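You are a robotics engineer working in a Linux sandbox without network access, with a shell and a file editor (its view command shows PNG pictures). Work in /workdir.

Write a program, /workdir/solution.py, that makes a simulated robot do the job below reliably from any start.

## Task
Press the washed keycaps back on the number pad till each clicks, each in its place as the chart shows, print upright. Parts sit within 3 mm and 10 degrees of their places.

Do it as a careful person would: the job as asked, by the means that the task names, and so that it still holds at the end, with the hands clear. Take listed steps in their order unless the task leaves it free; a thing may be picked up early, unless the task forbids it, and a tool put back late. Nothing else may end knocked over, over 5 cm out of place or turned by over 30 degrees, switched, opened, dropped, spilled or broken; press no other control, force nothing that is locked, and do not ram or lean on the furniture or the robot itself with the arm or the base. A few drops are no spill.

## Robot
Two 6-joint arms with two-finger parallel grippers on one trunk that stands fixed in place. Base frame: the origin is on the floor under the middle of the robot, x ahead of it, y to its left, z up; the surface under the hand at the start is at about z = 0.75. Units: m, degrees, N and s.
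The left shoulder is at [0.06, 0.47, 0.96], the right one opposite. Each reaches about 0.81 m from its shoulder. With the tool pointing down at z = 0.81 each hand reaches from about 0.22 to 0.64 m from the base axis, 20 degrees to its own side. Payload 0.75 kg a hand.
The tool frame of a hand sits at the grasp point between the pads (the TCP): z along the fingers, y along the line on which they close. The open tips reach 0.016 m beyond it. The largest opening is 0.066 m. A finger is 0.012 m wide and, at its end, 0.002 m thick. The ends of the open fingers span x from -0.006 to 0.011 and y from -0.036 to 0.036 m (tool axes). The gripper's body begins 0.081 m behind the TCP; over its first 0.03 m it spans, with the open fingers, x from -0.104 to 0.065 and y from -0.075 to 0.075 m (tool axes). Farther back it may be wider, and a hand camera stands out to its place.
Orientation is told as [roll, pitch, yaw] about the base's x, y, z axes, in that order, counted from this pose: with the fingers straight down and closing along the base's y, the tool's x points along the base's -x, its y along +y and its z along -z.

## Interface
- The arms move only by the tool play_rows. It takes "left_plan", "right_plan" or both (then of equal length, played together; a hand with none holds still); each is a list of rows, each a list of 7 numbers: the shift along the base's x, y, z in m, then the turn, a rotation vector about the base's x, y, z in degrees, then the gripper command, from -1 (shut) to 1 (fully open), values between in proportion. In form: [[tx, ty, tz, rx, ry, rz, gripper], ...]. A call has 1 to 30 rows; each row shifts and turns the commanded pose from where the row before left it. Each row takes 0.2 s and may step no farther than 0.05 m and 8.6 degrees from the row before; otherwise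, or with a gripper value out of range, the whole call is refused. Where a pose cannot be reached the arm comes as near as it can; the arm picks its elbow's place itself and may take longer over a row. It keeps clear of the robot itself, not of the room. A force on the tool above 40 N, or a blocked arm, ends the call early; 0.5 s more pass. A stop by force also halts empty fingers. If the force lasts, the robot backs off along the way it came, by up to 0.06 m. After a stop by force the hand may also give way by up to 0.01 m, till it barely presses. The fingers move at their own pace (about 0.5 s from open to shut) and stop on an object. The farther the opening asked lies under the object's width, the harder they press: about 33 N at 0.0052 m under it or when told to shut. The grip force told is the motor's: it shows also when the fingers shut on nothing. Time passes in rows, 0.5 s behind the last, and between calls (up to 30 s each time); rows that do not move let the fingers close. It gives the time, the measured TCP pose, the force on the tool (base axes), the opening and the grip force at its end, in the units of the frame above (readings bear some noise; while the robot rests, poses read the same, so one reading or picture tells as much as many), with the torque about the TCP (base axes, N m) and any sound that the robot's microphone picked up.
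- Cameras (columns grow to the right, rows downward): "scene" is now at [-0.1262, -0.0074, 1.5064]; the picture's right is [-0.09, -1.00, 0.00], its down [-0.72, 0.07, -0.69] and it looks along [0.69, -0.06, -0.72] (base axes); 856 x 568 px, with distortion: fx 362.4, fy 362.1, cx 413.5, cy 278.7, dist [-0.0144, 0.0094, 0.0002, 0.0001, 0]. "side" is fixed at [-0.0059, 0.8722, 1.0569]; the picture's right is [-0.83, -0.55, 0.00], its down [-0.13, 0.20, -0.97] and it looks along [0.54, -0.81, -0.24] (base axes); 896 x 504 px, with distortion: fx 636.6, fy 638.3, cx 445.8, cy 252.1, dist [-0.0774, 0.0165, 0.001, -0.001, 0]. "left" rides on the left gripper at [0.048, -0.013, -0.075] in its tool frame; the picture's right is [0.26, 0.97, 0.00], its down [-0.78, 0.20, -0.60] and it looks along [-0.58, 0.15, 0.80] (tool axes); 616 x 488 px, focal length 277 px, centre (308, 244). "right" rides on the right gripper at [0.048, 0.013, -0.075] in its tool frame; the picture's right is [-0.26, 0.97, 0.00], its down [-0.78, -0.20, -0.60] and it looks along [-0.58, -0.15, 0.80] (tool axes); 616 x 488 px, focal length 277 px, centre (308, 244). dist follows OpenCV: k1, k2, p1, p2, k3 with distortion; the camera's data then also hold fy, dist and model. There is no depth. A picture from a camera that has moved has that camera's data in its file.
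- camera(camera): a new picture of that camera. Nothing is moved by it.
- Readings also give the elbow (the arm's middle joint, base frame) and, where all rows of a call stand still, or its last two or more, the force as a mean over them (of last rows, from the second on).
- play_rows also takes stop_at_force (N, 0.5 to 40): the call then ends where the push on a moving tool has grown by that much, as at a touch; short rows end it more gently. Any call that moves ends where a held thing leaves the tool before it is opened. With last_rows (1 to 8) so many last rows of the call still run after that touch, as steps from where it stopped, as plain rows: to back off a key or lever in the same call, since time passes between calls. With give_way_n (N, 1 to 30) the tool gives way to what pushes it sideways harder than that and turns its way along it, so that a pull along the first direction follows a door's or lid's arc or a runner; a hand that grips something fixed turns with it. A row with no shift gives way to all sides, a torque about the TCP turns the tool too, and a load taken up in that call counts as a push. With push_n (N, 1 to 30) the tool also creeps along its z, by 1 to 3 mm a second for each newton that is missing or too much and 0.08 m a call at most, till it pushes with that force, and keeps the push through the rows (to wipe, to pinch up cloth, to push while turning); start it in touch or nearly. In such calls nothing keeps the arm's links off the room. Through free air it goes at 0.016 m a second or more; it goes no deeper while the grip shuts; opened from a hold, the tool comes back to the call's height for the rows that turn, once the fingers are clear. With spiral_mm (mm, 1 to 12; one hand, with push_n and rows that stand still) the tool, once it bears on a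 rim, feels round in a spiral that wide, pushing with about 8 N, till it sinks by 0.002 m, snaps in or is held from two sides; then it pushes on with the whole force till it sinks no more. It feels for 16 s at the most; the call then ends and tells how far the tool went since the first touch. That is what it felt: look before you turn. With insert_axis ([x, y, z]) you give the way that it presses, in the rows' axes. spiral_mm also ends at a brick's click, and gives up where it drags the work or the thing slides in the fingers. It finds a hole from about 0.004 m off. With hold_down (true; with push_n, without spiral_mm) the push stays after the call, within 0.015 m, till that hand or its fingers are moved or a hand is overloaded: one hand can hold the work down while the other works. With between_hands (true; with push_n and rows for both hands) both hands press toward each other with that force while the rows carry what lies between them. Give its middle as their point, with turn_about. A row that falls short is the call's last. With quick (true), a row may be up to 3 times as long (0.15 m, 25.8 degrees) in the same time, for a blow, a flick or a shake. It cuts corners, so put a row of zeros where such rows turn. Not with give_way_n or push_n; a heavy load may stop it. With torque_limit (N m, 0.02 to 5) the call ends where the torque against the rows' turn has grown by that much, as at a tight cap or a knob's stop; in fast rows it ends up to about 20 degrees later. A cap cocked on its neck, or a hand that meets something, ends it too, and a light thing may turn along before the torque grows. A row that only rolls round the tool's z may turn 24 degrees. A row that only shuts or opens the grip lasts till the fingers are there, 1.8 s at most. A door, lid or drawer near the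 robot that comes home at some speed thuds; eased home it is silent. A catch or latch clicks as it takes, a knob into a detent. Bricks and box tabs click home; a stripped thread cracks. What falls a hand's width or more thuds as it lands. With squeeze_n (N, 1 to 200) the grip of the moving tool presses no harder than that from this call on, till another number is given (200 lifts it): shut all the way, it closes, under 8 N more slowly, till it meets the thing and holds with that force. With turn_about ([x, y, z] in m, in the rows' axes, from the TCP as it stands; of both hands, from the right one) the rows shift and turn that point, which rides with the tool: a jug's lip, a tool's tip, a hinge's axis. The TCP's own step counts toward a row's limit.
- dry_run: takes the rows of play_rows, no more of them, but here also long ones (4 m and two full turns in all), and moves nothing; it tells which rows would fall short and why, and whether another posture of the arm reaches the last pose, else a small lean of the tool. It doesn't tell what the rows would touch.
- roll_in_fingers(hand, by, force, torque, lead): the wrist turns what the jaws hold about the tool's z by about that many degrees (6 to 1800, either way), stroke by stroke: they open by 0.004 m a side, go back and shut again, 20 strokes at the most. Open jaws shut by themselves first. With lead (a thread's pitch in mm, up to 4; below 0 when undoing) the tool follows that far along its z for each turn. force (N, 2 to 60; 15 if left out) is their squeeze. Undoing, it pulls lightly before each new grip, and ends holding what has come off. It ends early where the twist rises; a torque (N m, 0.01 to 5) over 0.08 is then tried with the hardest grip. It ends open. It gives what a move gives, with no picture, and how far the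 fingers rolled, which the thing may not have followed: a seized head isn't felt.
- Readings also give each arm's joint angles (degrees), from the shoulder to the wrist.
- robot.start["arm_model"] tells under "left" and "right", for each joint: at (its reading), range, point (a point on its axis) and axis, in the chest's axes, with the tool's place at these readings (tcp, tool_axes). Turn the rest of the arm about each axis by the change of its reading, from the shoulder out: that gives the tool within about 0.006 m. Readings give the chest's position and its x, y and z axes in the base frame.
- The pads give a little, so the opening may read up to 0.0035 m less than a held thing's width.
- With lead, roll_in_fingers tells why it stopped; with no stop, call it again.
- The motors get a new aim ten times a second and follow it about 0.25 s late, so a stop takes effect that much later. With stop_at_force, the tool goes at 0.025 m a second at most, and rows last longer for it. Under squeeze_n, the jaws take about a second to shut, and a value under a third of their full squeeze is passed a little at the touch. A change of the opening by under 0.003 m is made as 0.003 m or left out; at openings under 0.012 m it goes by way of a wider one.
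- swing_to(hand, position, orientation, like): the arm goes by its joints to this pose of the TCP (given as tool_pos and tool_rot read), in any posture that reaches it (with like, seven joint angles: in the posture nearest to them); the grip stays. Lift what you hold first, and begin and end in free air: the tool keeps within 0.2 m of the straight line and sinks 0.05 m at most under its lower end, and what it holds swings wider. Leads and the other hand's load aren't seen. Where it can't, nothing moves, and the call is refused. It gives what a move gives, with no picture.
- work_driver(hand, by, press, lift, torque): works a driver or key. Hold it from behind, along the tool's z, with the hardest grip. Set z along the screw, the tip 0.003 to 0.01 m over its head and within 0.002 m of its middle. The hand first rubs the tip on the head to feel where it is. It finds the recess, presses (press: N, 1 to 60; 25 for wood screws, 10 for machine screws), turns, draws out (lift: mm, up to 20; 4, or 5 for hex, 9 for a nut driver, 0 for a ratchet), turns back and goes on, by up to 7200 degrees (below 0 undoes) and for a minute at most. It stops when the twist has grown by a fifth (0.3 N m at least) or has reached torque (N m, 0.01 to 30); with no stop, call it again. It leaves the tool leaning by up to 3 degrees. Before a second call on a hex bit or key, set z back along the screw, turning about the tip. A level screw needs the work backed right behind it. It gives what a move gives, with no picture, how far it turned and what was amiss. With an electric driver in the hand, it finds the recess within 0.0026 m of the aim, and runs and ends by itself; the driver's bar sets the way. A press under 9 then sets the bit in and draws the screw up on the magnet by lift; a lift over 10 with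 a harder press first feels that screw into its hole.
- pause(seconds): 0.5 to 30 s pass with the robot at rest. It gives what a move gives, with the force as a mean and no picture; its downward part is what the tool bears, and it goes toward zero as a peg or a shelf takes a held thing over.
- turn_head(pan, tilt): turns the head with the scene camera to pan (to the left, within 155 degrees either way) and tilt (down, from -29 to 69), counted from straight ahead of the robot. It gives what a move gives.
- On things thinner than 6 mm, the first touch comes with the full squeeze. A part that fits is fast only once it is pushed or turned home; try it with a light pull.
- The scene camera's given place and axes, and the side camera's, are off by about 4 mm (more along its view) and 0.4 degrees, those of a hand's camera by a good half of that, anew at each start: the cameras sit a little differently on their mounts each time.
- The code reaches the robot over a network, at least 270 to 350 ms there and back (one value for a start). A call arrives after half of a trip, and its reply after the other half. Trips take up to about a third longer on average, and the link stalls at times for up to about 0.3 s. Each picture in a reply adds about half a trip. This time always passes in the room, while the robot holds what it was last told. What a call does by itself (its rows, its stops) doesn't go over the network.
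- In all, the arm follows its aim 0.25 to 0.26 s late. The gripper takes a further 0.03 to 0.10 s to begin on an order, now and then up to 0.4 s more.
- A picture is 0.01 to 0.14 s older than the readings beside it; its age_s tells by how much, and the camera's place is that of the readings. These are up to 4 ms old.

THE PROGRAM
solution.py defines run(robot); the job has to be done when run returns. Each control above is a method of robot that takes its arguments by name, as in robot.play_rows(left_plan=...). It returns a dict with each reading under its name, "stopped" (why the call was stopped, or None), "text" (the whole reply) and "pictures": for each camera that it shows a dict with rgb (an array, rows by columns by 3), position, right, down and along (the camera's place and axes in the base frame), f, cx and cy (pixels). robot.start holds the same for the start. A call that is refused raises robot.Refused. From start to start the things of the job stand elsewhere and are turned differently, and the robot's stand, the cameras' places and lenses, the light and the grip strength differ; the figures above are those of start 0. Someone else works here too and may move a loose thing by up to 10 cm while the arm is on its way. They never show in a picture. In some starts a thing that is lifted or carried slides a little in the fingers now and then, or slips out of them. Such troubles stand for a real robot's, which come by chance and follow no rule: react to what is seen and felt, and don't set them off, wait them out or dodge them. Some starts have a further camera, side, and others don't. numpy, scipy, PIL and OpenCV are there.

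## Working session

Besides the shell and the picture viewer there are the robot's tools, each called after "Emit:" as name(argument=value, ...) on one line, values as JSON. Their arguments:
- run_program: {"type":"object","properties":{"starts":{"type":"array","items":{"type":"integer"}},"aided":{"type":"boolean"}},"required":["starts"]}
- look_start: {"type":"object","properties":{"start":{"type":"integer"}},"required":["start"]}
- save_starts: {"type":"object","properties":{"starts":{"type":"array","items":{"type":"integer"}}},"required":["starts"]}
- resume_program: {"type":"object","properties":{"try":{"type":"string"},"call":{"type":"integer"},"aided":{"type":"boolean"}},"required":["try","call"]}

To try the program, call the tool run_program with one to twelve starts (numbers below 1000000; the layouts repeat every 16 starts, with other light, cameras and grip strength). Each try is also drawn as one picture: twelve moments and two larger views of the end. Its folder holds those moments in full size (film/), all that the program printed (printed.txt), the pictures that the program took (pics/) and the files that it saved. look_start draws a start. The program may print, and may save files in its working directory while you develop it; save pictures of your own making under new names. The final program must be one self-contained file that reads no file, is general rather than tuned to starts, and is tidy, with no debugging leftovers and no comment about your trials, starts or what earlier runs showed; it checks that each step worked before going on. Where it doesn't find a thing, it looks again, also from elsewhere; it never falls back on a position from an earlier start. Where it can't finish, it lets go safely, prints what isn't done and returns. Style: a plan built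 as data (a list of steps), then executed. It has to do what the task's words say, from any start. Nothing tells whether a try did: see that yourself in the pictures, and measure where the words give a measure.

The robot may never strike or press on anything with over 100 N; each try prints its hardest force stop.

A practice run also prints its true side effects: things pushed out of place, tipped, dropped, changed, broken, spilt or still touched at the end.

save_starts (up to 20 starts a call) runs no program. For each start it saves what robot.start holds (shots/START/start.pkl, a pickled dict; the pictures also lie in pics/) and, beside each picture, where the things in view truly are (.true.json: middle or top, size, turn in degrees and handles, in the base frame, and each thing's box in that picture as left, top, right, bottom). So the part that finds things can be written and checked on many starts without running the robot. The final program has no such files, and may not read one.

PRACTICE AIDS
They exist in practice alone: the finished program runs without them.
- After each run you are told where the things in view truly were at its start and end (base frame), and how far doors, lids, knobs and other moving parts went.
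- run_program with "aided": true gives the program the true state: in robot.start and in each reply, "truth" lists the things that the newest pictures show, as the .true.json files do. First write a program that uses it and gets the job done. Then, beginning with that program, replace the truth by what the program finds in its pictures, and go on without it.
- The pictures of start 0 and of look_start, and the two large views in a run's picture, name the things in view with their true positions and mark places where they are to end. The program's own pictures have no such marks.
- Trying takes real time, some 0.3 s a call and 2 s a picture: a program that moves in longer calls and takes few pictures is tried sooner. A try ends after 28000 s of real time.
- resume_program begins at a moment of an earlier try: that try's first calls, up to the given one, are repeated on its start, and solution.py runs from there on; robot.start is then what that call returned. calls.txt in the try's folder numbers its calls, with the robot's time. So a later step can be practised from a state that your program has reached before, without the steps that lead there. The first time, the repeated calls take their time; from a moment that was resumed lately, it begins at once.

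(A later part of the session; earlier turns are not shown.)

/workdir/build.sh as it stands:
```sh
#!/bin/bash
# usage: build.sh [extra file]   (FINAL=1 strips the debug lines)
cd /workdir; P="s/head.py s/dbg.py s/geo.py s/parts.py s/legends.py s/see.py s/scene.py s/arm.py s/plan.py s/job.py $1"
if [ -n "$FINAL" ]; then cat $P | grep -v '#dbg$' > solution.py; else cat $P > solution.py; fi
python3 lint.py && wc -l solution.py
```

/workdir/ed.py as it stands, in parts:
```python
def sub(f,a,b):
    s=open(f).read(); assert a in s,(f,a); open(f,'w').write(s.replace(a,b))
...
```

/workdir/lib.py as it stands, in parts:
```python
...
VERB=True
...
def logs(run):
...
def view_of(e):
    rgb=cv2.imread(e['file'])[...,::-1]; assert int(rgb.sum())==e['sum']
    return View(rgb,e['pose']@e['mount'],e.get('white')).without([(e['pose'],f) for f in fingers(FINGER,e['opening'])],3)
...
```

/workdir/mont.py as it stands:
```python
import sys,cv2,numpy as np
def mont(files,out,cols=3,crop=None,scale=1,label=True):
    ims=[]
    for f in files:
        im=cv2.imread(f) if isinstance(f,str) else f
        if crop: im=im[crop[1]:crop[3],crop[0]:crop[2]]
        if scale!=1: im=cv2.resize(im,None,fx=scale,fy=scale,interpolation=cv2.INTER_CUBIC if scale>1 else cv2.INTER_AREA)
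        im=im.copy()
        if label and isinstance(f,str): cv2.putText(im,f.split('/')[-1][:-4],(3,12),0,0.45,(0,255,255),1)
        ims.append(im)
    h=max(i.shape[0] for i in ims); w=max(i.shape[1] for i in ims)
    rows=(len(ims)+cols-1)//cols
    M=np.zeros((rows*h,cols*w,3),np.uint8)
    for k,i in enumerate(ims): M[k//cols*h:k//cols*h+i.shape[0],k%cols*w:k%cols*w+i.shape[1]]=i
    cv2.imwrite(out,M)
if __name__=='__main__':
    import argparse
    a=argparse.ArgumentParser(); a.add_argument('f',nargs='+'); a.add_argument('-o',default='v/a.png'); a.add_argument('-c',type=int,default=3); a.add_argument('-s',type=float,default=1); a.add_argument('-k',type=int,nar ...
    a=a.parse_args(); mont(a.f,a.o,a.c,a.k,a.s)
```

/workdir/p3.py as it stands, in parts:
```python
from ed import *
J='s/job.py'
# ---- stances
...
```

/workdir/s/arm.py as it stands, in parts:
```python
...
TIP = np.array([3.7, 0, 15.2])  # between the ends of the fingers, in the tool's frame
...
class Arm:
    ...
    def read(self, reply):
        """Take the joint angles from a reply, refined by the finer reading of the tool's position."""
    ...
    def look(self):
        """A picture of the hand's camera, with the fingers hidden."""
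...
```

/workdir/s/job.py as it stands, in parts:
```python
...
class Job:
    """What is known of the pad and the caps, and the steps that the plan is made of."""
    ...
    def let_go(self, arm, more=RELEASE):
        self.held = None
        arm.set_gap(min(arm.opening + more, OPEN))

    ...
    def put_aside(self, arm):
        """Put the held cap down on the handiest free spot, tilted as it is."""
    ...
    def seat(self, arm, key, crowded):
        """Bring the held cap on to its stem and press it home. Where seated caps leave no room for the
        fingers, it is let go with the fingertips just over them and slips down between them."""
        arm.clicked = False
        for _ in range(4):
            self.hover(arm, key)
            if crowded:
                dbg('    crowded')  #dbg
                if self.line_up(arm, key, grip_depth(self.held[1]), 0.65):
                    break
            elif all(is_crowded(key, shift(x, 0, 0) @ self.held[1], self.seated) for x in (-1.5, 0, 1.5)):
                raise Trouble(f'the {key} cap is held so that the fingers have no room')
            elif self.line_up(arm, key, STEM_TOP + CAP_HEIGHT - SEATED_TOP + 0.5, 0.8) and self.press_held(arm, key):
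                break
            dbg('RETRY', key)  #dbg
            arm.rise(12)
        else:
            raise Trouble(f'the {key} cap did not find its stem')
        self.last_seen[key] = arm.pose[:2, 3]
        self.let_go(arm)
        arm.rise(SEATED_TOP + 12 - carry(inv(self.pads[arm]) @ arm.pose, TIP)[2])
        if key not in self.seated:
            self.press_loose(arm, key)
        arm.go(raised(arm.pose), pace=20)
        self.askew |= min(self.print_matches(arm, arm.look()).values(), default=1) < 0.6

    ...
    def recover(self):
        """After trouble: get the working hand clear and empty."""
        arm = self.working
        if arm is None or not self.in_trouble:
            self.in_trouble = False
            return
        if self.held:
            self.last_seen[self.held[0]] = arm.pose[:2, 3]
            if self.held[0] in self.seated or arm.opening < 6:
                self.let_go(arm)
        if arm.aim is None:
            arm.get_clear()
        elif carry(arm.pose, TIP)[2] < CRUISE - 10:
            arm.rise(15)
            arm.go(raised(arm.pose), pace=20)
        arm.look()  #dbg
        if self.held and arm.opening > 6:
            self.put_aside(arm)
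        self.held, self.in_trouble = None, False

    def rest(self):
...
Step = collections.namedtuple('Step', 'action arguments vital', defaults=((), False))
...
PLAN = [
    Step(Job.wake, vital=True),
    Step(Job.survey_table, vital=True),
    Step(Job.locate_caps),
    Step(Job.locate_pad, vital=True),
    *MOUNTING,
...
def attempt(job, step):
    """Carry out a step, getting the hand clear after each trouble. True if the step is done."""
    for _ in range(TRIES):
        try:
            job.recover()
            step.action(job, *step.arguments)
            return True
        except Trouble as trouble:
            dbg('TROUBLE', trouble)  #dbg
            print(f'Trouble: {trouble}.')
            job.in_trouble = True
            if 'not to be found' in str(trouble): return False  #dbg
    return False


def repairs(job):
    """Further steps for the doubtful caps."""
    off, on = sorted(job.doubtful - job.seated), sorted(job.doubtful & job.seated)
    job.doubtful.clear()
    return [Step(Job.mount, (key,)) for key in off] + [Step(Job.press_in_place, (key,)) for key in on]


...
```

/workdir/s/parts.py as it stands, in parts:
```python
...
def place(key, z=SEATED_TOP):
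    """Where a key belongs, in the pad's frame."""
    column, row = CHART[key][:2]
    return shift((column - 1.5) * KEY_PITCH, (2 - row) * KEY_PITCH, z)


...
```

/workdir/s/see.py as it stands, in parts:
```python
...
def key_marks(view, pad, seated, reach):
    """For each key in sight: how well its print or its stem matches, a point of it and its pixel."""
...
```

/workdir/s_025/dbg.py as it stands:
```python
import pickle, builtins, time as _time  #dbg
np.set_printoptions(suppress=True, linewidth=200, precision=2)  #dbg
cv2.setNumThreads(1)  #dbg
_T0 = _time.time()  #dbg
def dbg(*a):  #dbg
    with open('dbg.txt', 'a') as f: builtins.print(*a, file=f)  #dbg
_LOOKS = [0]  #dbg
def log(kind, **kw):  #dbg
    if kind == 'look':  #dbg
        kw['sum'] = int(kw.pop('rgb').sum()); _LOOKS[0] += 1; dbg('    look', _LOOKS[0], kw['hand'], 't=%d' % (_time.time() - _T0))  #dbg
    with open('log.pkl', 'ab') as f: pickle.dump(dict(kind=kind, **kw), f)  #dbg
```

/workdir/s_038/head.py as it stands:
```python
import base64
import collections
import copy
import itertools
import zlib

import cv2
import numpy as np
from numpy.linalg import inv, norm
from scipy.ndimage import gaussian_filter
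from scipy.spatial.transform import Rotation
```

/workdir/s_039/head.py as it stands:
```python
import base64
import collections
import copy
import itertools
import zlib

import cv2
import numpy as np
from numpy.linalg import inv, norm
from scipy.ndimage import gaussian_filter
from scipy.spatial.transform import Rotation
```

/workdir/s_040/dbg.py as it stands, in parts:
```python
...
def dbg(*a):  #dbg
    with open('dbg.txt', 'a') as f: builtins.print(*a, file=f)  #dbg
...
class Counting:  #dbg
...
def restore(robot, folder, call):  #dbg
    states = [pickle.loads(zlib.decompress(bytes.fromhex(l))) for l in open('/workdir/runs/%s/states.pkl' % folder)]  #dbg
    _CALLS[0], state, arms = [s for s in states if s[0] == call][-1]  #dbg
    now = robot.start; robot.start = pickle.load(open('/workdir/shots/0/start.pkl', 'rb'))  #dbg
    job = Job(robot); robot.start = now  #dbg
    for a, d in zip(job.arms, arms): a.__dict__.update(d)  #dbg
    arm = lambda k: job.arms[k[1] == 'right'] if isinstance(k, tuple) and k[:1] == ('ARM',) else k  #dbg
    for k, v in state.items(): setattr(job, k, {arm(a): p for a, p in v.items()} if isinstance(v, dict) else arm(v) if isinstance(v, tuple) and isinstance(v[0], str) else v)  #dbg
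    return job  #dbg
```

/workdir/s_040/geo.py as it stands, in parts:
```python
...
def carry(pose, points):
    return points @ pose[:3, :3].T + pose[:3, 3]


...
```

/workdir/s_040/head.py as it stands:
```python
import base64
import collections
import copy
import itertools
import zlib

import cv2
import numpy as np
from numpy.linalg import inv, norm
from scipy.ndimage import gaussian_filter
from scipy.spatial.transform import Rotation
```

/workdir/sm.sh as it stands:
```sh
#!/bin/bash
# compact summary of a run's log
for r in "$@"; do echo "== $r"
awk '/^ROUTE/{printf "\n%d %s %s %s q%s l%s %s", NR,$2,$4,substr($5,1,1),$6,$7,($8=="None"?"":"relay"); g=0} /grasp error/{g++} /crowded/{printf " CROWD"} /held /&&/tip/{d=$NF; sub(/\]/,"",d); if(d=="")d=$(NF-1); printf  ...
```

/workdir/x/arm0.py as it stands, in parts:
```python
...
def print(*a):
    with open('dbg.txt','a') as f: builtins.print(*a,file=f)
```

```bash
cd /workdir && grep -h INSPECT runs/038*/dbg.txt | cut -c1-140; cat > t29.py <<'E'
exec(open('lib.py').read()); VERB=False
run=sys.argv[1]; lo,hi=int(sys.argv[2]),int(sys.argv[3]); n=0
for e in logs(run):
    if e['kind']=='look': n+=1; look=e
    if e['kind']=='pad' and lo<=n<=hi and carry(look['pose'],TIP)[2]>815 and (len(sys.argv)>4 or look['opening']>19):
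        m=key_marks(view_of(look),e['pose'],e['seated'],1)
        bad={k:round(float(v[0]),2) for k,v in m.items() if k in e['seated'] and v[0]<0.75}
        if bad or len(sys.argv)>4: print(n,bad,len(m),'seven' in m,end=' | ')
print()
E
python3 t29.py 040_start9 163 230 a; for s in 038_start1 038_start2 038_start3 038_start5 038_start8 040_start10; do python3 t29.py $s 1 900; done
```

```text
INSPECT {'minus': 0.83, 'enter': 0.8} 17
INSPECT {'lock': 0.84, 'minus': 0.81, 'enter': 0.65} 17
INSPECT {'enter': 0.78} 17
INSPECT {} 17
INSPECT {} 16
INSPECT {} 17
INSPECT {'enter': 0.84} 17
INSPECT {} 16
INSPECT {'enter': 0.83} 16
INSPECT {'enter': 0.76} 17
INSPECT {} 17
INSPECT {'enter': 0.8} 17
INSPECT {} 17
INSPECT {} 17
INSPECT {} 17
INSPECT {'lock': 0.79} 17
INSPECT {'lock': 0.78, 'enter': 0.83} 17
INSPECT {'lock': 0.83} 17
163 {'lock': 0.65, 'seven': -0.02} 8 True | 174 {'lock': 0.32, 'slash': 0.18, 'star': 0.25, 'seven': -0.06, 'nine': -0.18, 'four': -0.14, 'five': -0.1, 'three': -0.26, 'dot': -0.0} 13 True | 174 {'lock': 0.15, 'slash': 0.08, 'star': -0.26, 'seven': 0.06, 'nine': 0.0, 'four': -0.03, 'five': -0.15, 'three': 0.08, 'dot': -0.05} 13 True | 174 {'lock': 0.62, 'seven': -0.03} 15 True | 189 {} 8 False | 192 {} 7 False | 195 {} 6 False | 205 {'lock': 0.62, 'seven': -0.04, 'dot': -0.11} 14 True | 213 {'lock': 0.62, 'seven': -0.04, 'dot': -0.08} 14 True | 221 {'lock': 0.74, 'seven': 0.42} 15 True | 224 {} 15 False | 228 {'lock': 0.57, 'seven': 0.27, 'zero': 0.4} 12 True | 
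163 {'lock': -0.24, 'slash': 0.06, 'star': 0.0, 'minus': -0.03, 'seven': -0.03, 'eight': 0.1, 'nine': 0.21, 'plus': -0.11, 'four': -0.04, 'five': 0.08, 'six': 0.14, 'one': -0.08, 'two': 0.08, 'three': 0.08, 'enter': 0.23, 'zero': 0.17, 'dot': 0.19} 17 True | 163 {'lock': -0.15, 'slash': 0.07, 'star': -0.03, 'minus': -0.05, 'seven': 0.03, 'eight': 0.2, 'nine': 0.39, 'plus': -0.24, 'four': -0.01, 'five': 0.14, 'six': 0.35, 'one': -0.04, 'two': 0.13, 'three': 0.28, 'enter': 0.16, 'zero': 0.11, 'dot': 0.24} 17 True | 
116 {'enter': 0.68} 17 True | 183 {'enter': 0.74} 16 True | 183 {'lock': 0.57, 'slash': 0.07, 'star': 0.48, 'minus': 0.7, 'seven': 0.06, 'eight': -0.02, 'nine': -0.01, 'plus': 0.41, 'four': 0.08, 'five': 0.11, 'six': -0.03, 'one': 0.1, 'two': 0.19, 'three': 0.05, 'enter': 0.25, 'dot': 0.11} 16 True | 
217 {'lock': 0.03, 'slash': 0.27, 'star': 0.35, 'minus': -0.14, 'seven': -0.03, 'eight': -0.36, 'nine': -0.31, 'plus': -0.3, 'four': -0.16, 'five': -0.43, 'six': -0.34, 'one': -0.08, 'two': -0.1, 'three': -0.26, 'enter': 0.09, 'zero': 0.04, 'dot': -0.13} 17 True | 217 {'lock': 0.01, 'slash': -0.11, 'star': -0.16, 'minus': 0.04, 'seven': 0.23, 'eight': 0.2, 'nine': 0.47, 'plus': 0.01, 'four': 0.26, 'five': 0.15, 'six': 0.47, 'one': 0.26, 'two': 0.36, 'three': 0.48, 'enter': 0.25, 'zero': -0.03, 'dot': -0.12} 17 True | 
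159 {'lock': 0.48, 'slash': 0.02, 'star': 0.43, 'minus': 0.64, 'seven': 0.2, 'eight': 0.3, 'nine': 0.19, 'plus': 0.38, 'four': 0.19, 'five': 0.25, 'six': 0.19, 'one': 0.21, 'two': 0.24, 'three': 0.16, 'enter': 0.38, 'zero': 0.13, 'dot': 0.19} 17 True | 159 {'lock': 0.33, 'slash': -0.09, 'star': 0.06, 'minus': 0.2, 'seven': -0.03, 'eight': 0.29, 'nine': 0.22, 'plus': 0.13, 'four': -0.1, 'five': 0.27, 'six': 0.31, 'one': -0.07, 'two': 0.27, 'three': 0.18, 'enter': 0.21, 'zero': -0.02, 'dot': 0.34} 17 True | 
137 {'lock': 0.21, 'slash': 0.22, 'star': 0.31, 'minus': 0.17, 'seven': 0.14, 'nine': 0.2, 'four': 0.14, 'five': 0.11, 'one': 0.21, 'three': 0.26, 'enter': 0.04, 'zero': 0.31, 'dot': 0.04} 17 True | 143 {'lock': 0.19, 'slash': 0.22, 'star': 0.3, 'minus': 0.18, 'seven': 0.13, 'nine': 0.21, 'four': 0.15, 'five': 0.12, 'one': 0.2, 'three': 0.27, 'enter': 0.05, 'zero': 0.31, 'dot': 0.05} 17 True | 144 {'enter': 0.74} 11 True | 178 {'lock': 0.2, 'slash': 0.47, 'star': 0.45, 'minus': 0.12, 'seven': 0.13, 'eight': 0.22, 'nine': 0.11, 'plus': 0.22, 'four': -0.01, 'five': 0.07, 'six': 0.09, 'one': 0.05, 'two': 0.24, 'three': 0.08, 'enter': 0.07, 'zero': 0.26, 'dot': 0.16} 17 True | 178 {'lock': -0.04, 'slash': 0.04, 'star': 0.11, 'minus': 0.06, 'seven': -0.05, 'eight': 0.12, 'nine': 0.19, 'plus': 0.11, 'four': -0.1, 'five': -0.01, 'six': 0.19, 'one': -0.12, 'two': 0.26, 'three': 0.17, 'enter': 0.09, 'zero': 0.07, 'dot': 0.07} 17 True | 
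119 {'three': 0.31, 'dot': 0.31} 9 False | 211 {'lock': -0.02, 'slash': 0.3, 'star': 0.31, 'minus': 0.14, 'seven': -0.28, 'eight': -0.42, 'nine': -0.22, 'plus': 0.22, 'four': -0.38, 'five': -0.31, 'six': -0.26, 'one': -0.33, 'two': -0.27, 'three': -0.26, 'enter': 0.11, 'zero': 0.1, 'dot': -0.13} 17 True | 211 {'lock': 0.01, 'slash': 0.09, 'star': 0.33, 'minus': 0.25, 'seven': 0.35, 'eight': 0.02, 'nine': -0.33, 'plus': 0.26, 'four': 0.38, 'five': 0.04, 'six': -0.3, 'one': 0.35, 'two': 0.06, 'three': -0.15, 'enter': 0.01, 'zero': 0.04, 'dot': -0.23} 17 True | 
```

```bash
cd /workdir && cat > p4.py <<'E'
from ed import *
J='s/job.py'
sub(J,'default=1) < 0.6','default=1) < 0.5')
sub(J,'''        if self.held and arm.opening > 6:
            self.put_aside(arm)
        self.held, self.in_trouble = None, False
''','''        self.setbacks['recover'] += 1
        if self.held and arm.opening > 6 and self.setbacks['recover'] < 5:
            self.put_aside(arm)
        elif self.held:
            self.let_go(arm)
        self.in_trouble, self.setbacks['recover'] = False, 0
''')
sub(J,'except Trouble as trouble:','except (Trouble, ValueError, IndexError, cv2.error) as trouble:')
sub(J,'''            dbg('TROUBLE', trouble)  #dbg
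''','''            dbg('TROUBLE', trouble, '' if isinstance(trouble, Trouble) else __import__('traceback').format_exc())  #dbg
''')
sub('s/head.py','import base64\n','''"""Press the washed keycaps back on the number pad.

The hand cameras read each cap's print and find the pad by its switches. A cap is picked up, set down
and taken anew if the other arm or another grip is needed, lined up over its stem by eye, and pressed
until its click is heard. PLAN, at the end, lists the steps. Lengths are in mm.
"""
import base64
''')
E
python3 p4.py; grep -n -B1 'ROUTE seven cost 5.6' runs/040_start9/dbg.txt; cat > x/e10.py <<'E'

def run(robot):
    folder, call, key = ('040_start2', 561, 'enter') if robot.start['time'] < 1230 else ('040_start9', CALL9, 'seven')
    robot = Counting(robot)
    job = restore(robot, folder, call)
    plan = [Step(Job.mount, (key,)), Step(Job.inspect_if_in_doubt)]
    if key == 'enter':
        plan += [Step(lambda job: job.arms[0].pops.append((job.pads[job.arms[0]] @ place('enter'))[:3, 3])), Step(Job.inspect_if_in_doubt)]
    while plan:
        step, *plan = plan
        attempt(job, step)
        plan = repairs(job) + plan
    print(job.seated)
E
sed -n '561p' runs/040_start2/calls.txt;  sed -n '640,650p' runs/040_start9/calls.txt
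```

```text
663-CHECK 641
664:ROUTE seven cost 5.6 right 270 20 None t=1912
561 1097.7 s camera
640 1309.4 s play_rows
641 1309.7 s camera
642 1316.2 s play_rows
643 1316.5 s camera
644 1319.7 s play_rows
645 1320.1 s camera
646 1322.4 s play_rows
647 1324.0 s play_rows
648 1325.7 s play_rows
649 1327.5 s play_rows
650 1329.2 s play_rows
```

```bash
cd /workdir && sed -i 's/CALL9/641/' x/e10.py && sed -i "s/    for k, v in state.items(): setattr(job, k,/    for k, v in state.items(): setattr(job, k,/" s/dbg.py && ./build.sh x/e10.py
```

```text
1885 solution.py
```

Emit:
resume_program(try="040_start2", call=561, aided=true)

```text
start 2: the program crashed; ended at 1098 s after 0 calls; force stops 0; side effects: none; picture: runs/041_start2/film.png
truly, at the start (base frame, m): number pad middle [0.444, 0.182, 0.758], turned -161.0 degrees; lock keycap middle [0.465, 0.353, 0.76], turned -102.0 degrees; slash keycap middle [0.414, -0.122, 0.76], turned -90.0 degrees; star keycap middle [0.523, 0.482, 0.76], turned -101.0 degrees; minus keycap middle [0.473, -0.119, 0.76], turned -18.0 degrees; seven keycap middle [0.413, -0.185, 0.76], turned -98.0 degrees; eight keycap middle [0.531, -0.244, 0.76], turned -78.0 degrees; nine keycap middle [0.404, 0.414, 0.76], turned 168.0 degrees; plus keycap middle [0.522, 0.411, 0.76], turned -104.0 degrees; four keycap middle [0.47, -0.182, 0.76], turned -88.0 degrees; five keycap middle [0.468, 0.484, 0.76], turned -96.0 degrees; six keycap middle [0.473, -0.245, 0.76], turned 3.0 degrees; one keycap middle [0.527, -0.181, 0.76], turned -66.0 degrees; two keycap middle [0.408, 0.481, 0.76], turned -68.0 degrees; three keycap middle [0.467, 0.417, 0.76], turned -177.0 degrees; enter keycap middle [0.523, 0.351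, 0.76], turned -75.0 degrees
truly, at the end (base frame, m): number pad middle [0.451, 0.176, 0.758], turned -161.0 degrees; lock keycap middle [0.489, 0.153, 0.778], turned -161.0 degrees; slash keycap middle [0.471, 0.147, 0.778], turned -161.0 degrees; star keycap middle [0.453, 0.141, 0.778], turned -160.0 degrees; minus keycap middle [0.435, 0.135, 0.778], turned -161.0 degrees; seven keycap middle [0.483, 0.171, 0.778], turned -161.0 degrees; eight keycap middle [0.531, -0.244, 0.76], turned -78.0 degrees; nine keycap middle [0.447, 0.159, 0.778], turned -161.0 degrees; plus keycap middle [0.522, 0.411, 0.76], turned -104.0 degrees; four keycap middle [0.477, 0.189, 0.778], turned -161.0 degrees; five keycap middle [0.459, 0.183, 0.778], turned -163.0 degrees; six keycap middle [0.473, -0.245, 0.76], turned 3.0 degrees; one keycap middle [0.527, -0.181, 0.76], turned -66.0 degrees; two keycap middle [0.408, 0.481, 0.76], turned -68.0 degrees; three keycap middle [0.435, 0.195, 0.778], turned -162.0 degrees; enter keycap middle [0.32, 0.11, 0.756], turned 139.0 degrees
Traceback (most recent call last):
  File "solution.py", line 1883, in run
    attempt(job, step)
    ~~~~~~~^^^^^^^^^^^
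  File "solution.py", line 1842, in attempt
    step.action(job, *step.arguments)
    ~~~~~~~~~~~^^^^^^^^^^^^^^^^^^^^^^
  File "solution.py", line 1769, in mount
    self.move_on(key)
    ~~~~~~~~~~~~^^^^^
  File "solution.py", line 1745, in move_on
    if self.setbacks['take', key] > 2 or not (route := self.route(key)):
       ~~~~~~~~~~~~~^^^^^^^^^^^^^
KeyError: ('take', 'enter')
```

Emit:
resume_program(try="040_start9", call=641, aided=true)

```text
start 9: the program crashed; ended at 1310 s after 0 calls; force stops 0; side effects: none; picture: runs/042_start9/film.png
truly, at the start (base frame, m): number pad middle [0.425, 0.008, 0.758], turned 31.0 degrees; lock keycap middle [0.465, 0.203, 0.76], turned -102.0 degrees; slash keycap middle [0.4, -0.283, 0.76], turned -83.0 degrees; star keycap middle [0.523, 0.332, 0.76], turned -101.0 degrees; minus keycap middle [0.458, -0.274, 0.76], turned -12.0 degrees; seven keycap middle [0.406, -0.345, 0.76], turned -92.0 degrees; eight keycap middle [0.53, -0.391, 0.76], turned -72.0 degrees; nine keycap middle [0.404, 0.264, 0.76], turned 168.0 degrees; plus keycap middle [0.522, 0.261, 0.76], turned -104.0 degrees; four keycap middle [0.462, -0.336, 0.76], turned -81.0 degrees; five keycap middle [0.468, 0.334, 0.76], turned -96.0 degrees; six keycap middle [0.472, -0.399, 0.76], turned 9.0 degrees; one keycap middle [0.518, -0.329, 0.76], turned -60.0 degrees; two keycap middle [0.408, 0.331, 0.76], turned -68.0 degrees; three keycap middle [0.467, 0.267, 0.76], turned -177.0 degrees; enter keycap middle [0.523, 0.201, 0.76], turned -75.0 degrees
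truly, at the end (base frame, m): number pad middle [0.424, 0.008, 0.758], turned 31.0 degrees; lock keycap middle [0.382, 0.023, 0.778], turned 31.0 degrees; slash keycap middle [0.398, 0.033, 0.778], turned 30.0 degrees; star keycap middle [0.415, 0.042, 0.778], turned 31.0 degrees; minus keycap middle [0.431, 0.052, 0.778], turned 32.0 degrees; seven keycap middle [0.291, -0.063, 0.756], turned 54.0 degrees; eight keycap middle [0.53, -0.391, 0.76], turned -72.0 degrees; nine keycap middle [0.425, 0.026, 0.778], turned 31.0 degrees; plus keycap middle [0.522, 0.26, 0.76], turned -104.0 degrees; four keycap middle [0.402, -0.01, 0.778], turned 33.0 degrees; five keycap middle [0.418, 0.0, 0.778], turned 31.0 degrees; six keycap middle [0.472, -0.399, 0.76], turned 9.0 degrees; one keycap middle [0.518, -0.329, 0.76], turned -60.0 degrees; two keycap middle [0.408, 0.331, 0.76], turned -68.0 degrees; three keycap middle [0.444, -0.006, 0.778], turned 30.0 degrees; enter keycap middle [0.523, 0.201, 0.76], turned -75.0 degrees
Traceback (most recent call last):
  File "solution.py", line 1883, in run
    attempt(job, step)
    ~~~~~~~^^^^^^^^^^^
  File "solution.py", line 1842, in attempt
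    step.action(job, *step.arguments)
    ~~~~~~~~~~~^^^^^^^^^^^^^^^^^^^^^^
  File "solution.py", line 1769, in mount
    self.move_on(key)
    ~~~~~~~~~~~~^^^^^
  File "solution.py", line 1745, in move_on
    if self.setbacks['take', key] > 2 or not (route := self.route(key)):
       ~~~~~~~~~~~~~^^^^^^^^^^^^^
KeyError: ('take', 'seven')
```

```bash
cd /workdir && python3 - <<'E'
from ed import *
sub('s/dbg.py',"    return job  #dbg","    job.setbacks = collections.Counter(job.setbacks)  #dbg\n    return job  #dbg")
E
./build.sh x/e10.py
```

```text
1886 solution.py
```

Emit:
resume_program(try="040_start2", call=561, aided=true)

```text
start 2: the program ran to its end; ended at 1497 s after 201 calls; force stops 0; side effects: none; picture: runs/043_start2/film.png
truly, at the start (base frame, m): number pad middle [0.444, 0.182, 0.758], turned -161.0 degrees; lock keycap middle [0.465, 0.353, 0.76], turned -102.0 degrees; slash keycap middle [0.414, -0.122, 0.76], turned -90.0 degrees; star keycap middle [0.523, 0.482, 0.76], turned -101.0 degrees; minus keycap middle [0.473, -0.119, 0.76], turned -18.0 degrees; seven keycap middle [0.413, -0.185, 0.76], turned -98.0 degrees; eight keycap middle [0.531, -0.244, 0.76], turned -78.0 degrees; nine keycap middle [0.404, 0.414, 0.76], turned 168.0 degrees; plus keycap middle [0.522, 0.411, 0.76], turned -104.0 degrees; four keycap middle [0.47, -0.182, 0.76], turned -88.0 degrees; five keycap middle [0.468, 0.484, 0.76], turned -96.0 degrees; six keycap middle [0.473, -0.245, 0.76], turned 3.0 degrees; one keycap middle [0.527, -0.181, 0.76], turned -66.0 degrees; two keycap middle [0.408, 0.481, 0.76], turned -68.0 degrees; three keycap middle [0.467, 0.417, 0.76], turned -177.0 degrees; enter keycap middle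 [0.523, 0.351, 0.76], turned -75.0 degrees
truly, at the end (base frame, m): number pad middle [0.451, 0.176, 0.758], turned -161.0 degrees; lock keycap middle [0.489, 0.153, 0.778], turned -161.0 degrees; slash keycap middle [0.471, 0.147, 0.778], turned -161.0 degrees; star keycap middle [0.453, 0.14, 0.778], turned -160.0 degrees; minus keycap middle [0.435, 0.134, 0.778], turned -161.0 degrees; seven keycap middle [0.483, 0.171, 0.778], turned -161.0 degrees; eight keycap middle [0.531, -0.244, 0.76], turned -78.0 degrees; nine keycap middle [0.447, 0.158, 0.778], turned -161.0 degrees; plus keycap middle [0.522, 0.411, 0.76], turned -104.0 degrees; four keycap middle [0.477, 0.189, 0.778], turned -161.0 degrees; five keycap middle [0.459, 0.183, 0.778], turned -163.0 degrees; six keycap middle [0.473, -0.245, 0.76], turned 3.0 degrees; one keycap middle [0.527, -0.181, 0.76], turned -66.0 degrees; two keycap middle [0.408, 0.481, 0.76], turned -68.0 degrees; three keycap middle [0.434, 0.194, 0.778], turned -161.0 degrees; enter keycap middle [0.413, 0.197, 0.778], turned -160.0 degrees
Trouble: the dot cap does not lie on its stem.
{'minus', 'star', 'dot', 'seven', 'three', 'nine', 'lock', 'enter', 'four', 'slash', 'five'}
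```

Emit:
resume_program(try="040_start9", call=641, aided=true)

```text
start 9: the program ran to its end; ended at 1381 s after 42 calls; force stops 0; side effects: none; picture: runs/044_start9/film.png
truly, at the start (base frame, m): number pad middle [0.425, 0.008, 0.758], turned 31.0 degrees; lock keycap middle [0.465, 0.203, 0.76], turned -102.0 degrees; slash keycap middle [0.4, -0.283, 0.76], turned -83.0 degrees; star keycap middle [0.523, 0.332, 0.76], turned -101.0 degrees; minus keycap middle [0.458, -0.274, 0.76], turned -12.0 degrees; seven keycap middle [0.406, -0.345, 0.76], turned -92.0 degrees; eight keycap middle [0.53, -0.391, 0.76], turned -72.0 degrees; nine keycap middle [0.404, 0.264, 0.76], turned 168.0 degrees; plus keycap middle [0.522, 0.261, 0.76], turned -104.0 degrees; four keycap middle [0.462, -0.336, 0.76], turned -81.0 degrees; five keycap middle [0.468, 0.334, 0.76], turned -96.0 degrees; six keycap middle [0.472, -0.399, 0.76], turned 9.0 degrees; one keycap middle [0.518, -0.329, 0.76], turned -60.0 degrees; two keycap middle [0.408, 0.331, 0.76], turned -68.0 degrees; three keycap middle [0.467, 0.267, 0.76], turned -177.0 degrees; enter keycap middle [0.523, 0.201, 0.76], turned -75.0 degrees
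truly, at the end (base frame, m): number pad middle [0.424, 0.008, 0.758], turned 31.0 degrees; lock keycap middle [0.382, 0.023, 0.778], turned 31.0 degrees; slash keycap middle [0.399, 0.033, 0.778], turned 30.0 degrees; star keycap middle [0.415, 0.043, 0.778], turned 31.0 degrees; minus keycap middle [0.431, 0.052, 0.778], turned 31.0 degrees; seven keycap middle [0.392, 0.006, 0.778], turned 33.0 degrees; eight keycap middle [0.53, -0.391, 0.76], turned -72.0 degrees; nine keycap middle [0.425, 0.026, 0.778], turned 31.0 degrees; plus keycap middle [0.522, 0.26, 0.76], turned -104.0 degrees; four keycap middle [0.402, -0.01, 0.778], turned 33.0 degrees; five keycap middle [0.418, 0.0, 0.778], turned 30.0 degrees; six keycap middle [0.472, -0.399, 0.76], turned 9.0 degrees; one keycap middle [0.518, -0.329, 0.76], turned -60.0 degrees; two keycap middle [0.408, 0.331, 0.76], turned -68.0 degrees; three keycap middle [0.444, -0.006, 0.778], turned 30.0 degrees; enter keycap middle [0.523, 0.201, 0.76], turned -75.0 degrees
{'star', 'minus', 'nine', 'three', 'lock', 'dot', 'four', 'seven', 'slash', 'five'}
```

```bash
cd /workdir; ./sm.sh 043_start2 044_start9 | cut -c1-900; grep -h MARKS runs/04[34]*/dbg.txt
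```

```text
== 043_start2

2 enter 5.9 l q180 l30 relay
12 STRAY search enter [477.08 -6.27]
18 enter 8.6 r q180 l30 relay
29 STRAY search enter [290.85 82.56]
33 enter 9.4 l q270 l0 relay g1 d-9.8 m0.93
44 enter 2.8 l q0 l5 g1 d-8.2 m0.90 o o o c p20*
96 STRAY inspect set() {'three', 'dot', 'enter'} STEM 0.95 0.97 [ 1.05 3.35 -0.36 -0.56 -0.38 -1.31] f f f f f f f p20 p27 STEM 0.28 0.58 [ 11.96 -10.79 -3.93 -4.66 -2.04 -8.55] !115:the dot cap does not lie on its stem STEM 0.95 1.00 [1.32 0.93 0.24 0.06 0.11 0.55] f f f p20 p27 STEM 0.96 0.97 [-0.87 0.9 0.05 0.12 -0.13 -0.12] f f f p20 p27 STEM 0.93 1.00 [ 0.35 -0.32 0.63 -0.13 -0.09 -0.05] f f p20 p27 STEM 0.93 0.99 [ 0.09 -0.44 0.78 -0.11 -0.04 -0.08] f f p20 p27 STEM 0.95 0.71 [-3.46 0.68 -1.58 0.06 0.05 0.37] f f f f f f f f f p20 p27 STEM 0.95 1.00 [-0.46 0.8 -0.78 0.25 0.13 -0.18] f f p20 p27
== 044_start9

2 seven 5.6 r q270 l20 g10 d-9.8 m0.91 o o o c p20*
    MARKS {'enter': 0.78} 17
    MARKS {} 17
    MARKS {} 16
    MARKS {'enter': 0.8} 17
    MARKS {} 9
```

```bash
cd /workdir && cat build.sh && FINAL=1 ./build.sh && wc solution.py && grep -n "dbg" solution.py | head
```

```text
#!/bin/bash
# usage: build.sh [extra file]   (FINAL=1 strips the debug lines)
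cd /workdir; P="s/head.py s/dbg.py s/geo.py s/parts.py s/legends.py s/see.py s/scene.py s/arm.py s/plan.py s/job.py $1"
if [ -n "$FINAL" ]; then cat $P | grep -v '#dbg$' > solution.py; else cat $P > solution.py; fi
python3 lint.py && wc -l solution.py
1791 solution.py
 1791 11516 93150 solution.py
```

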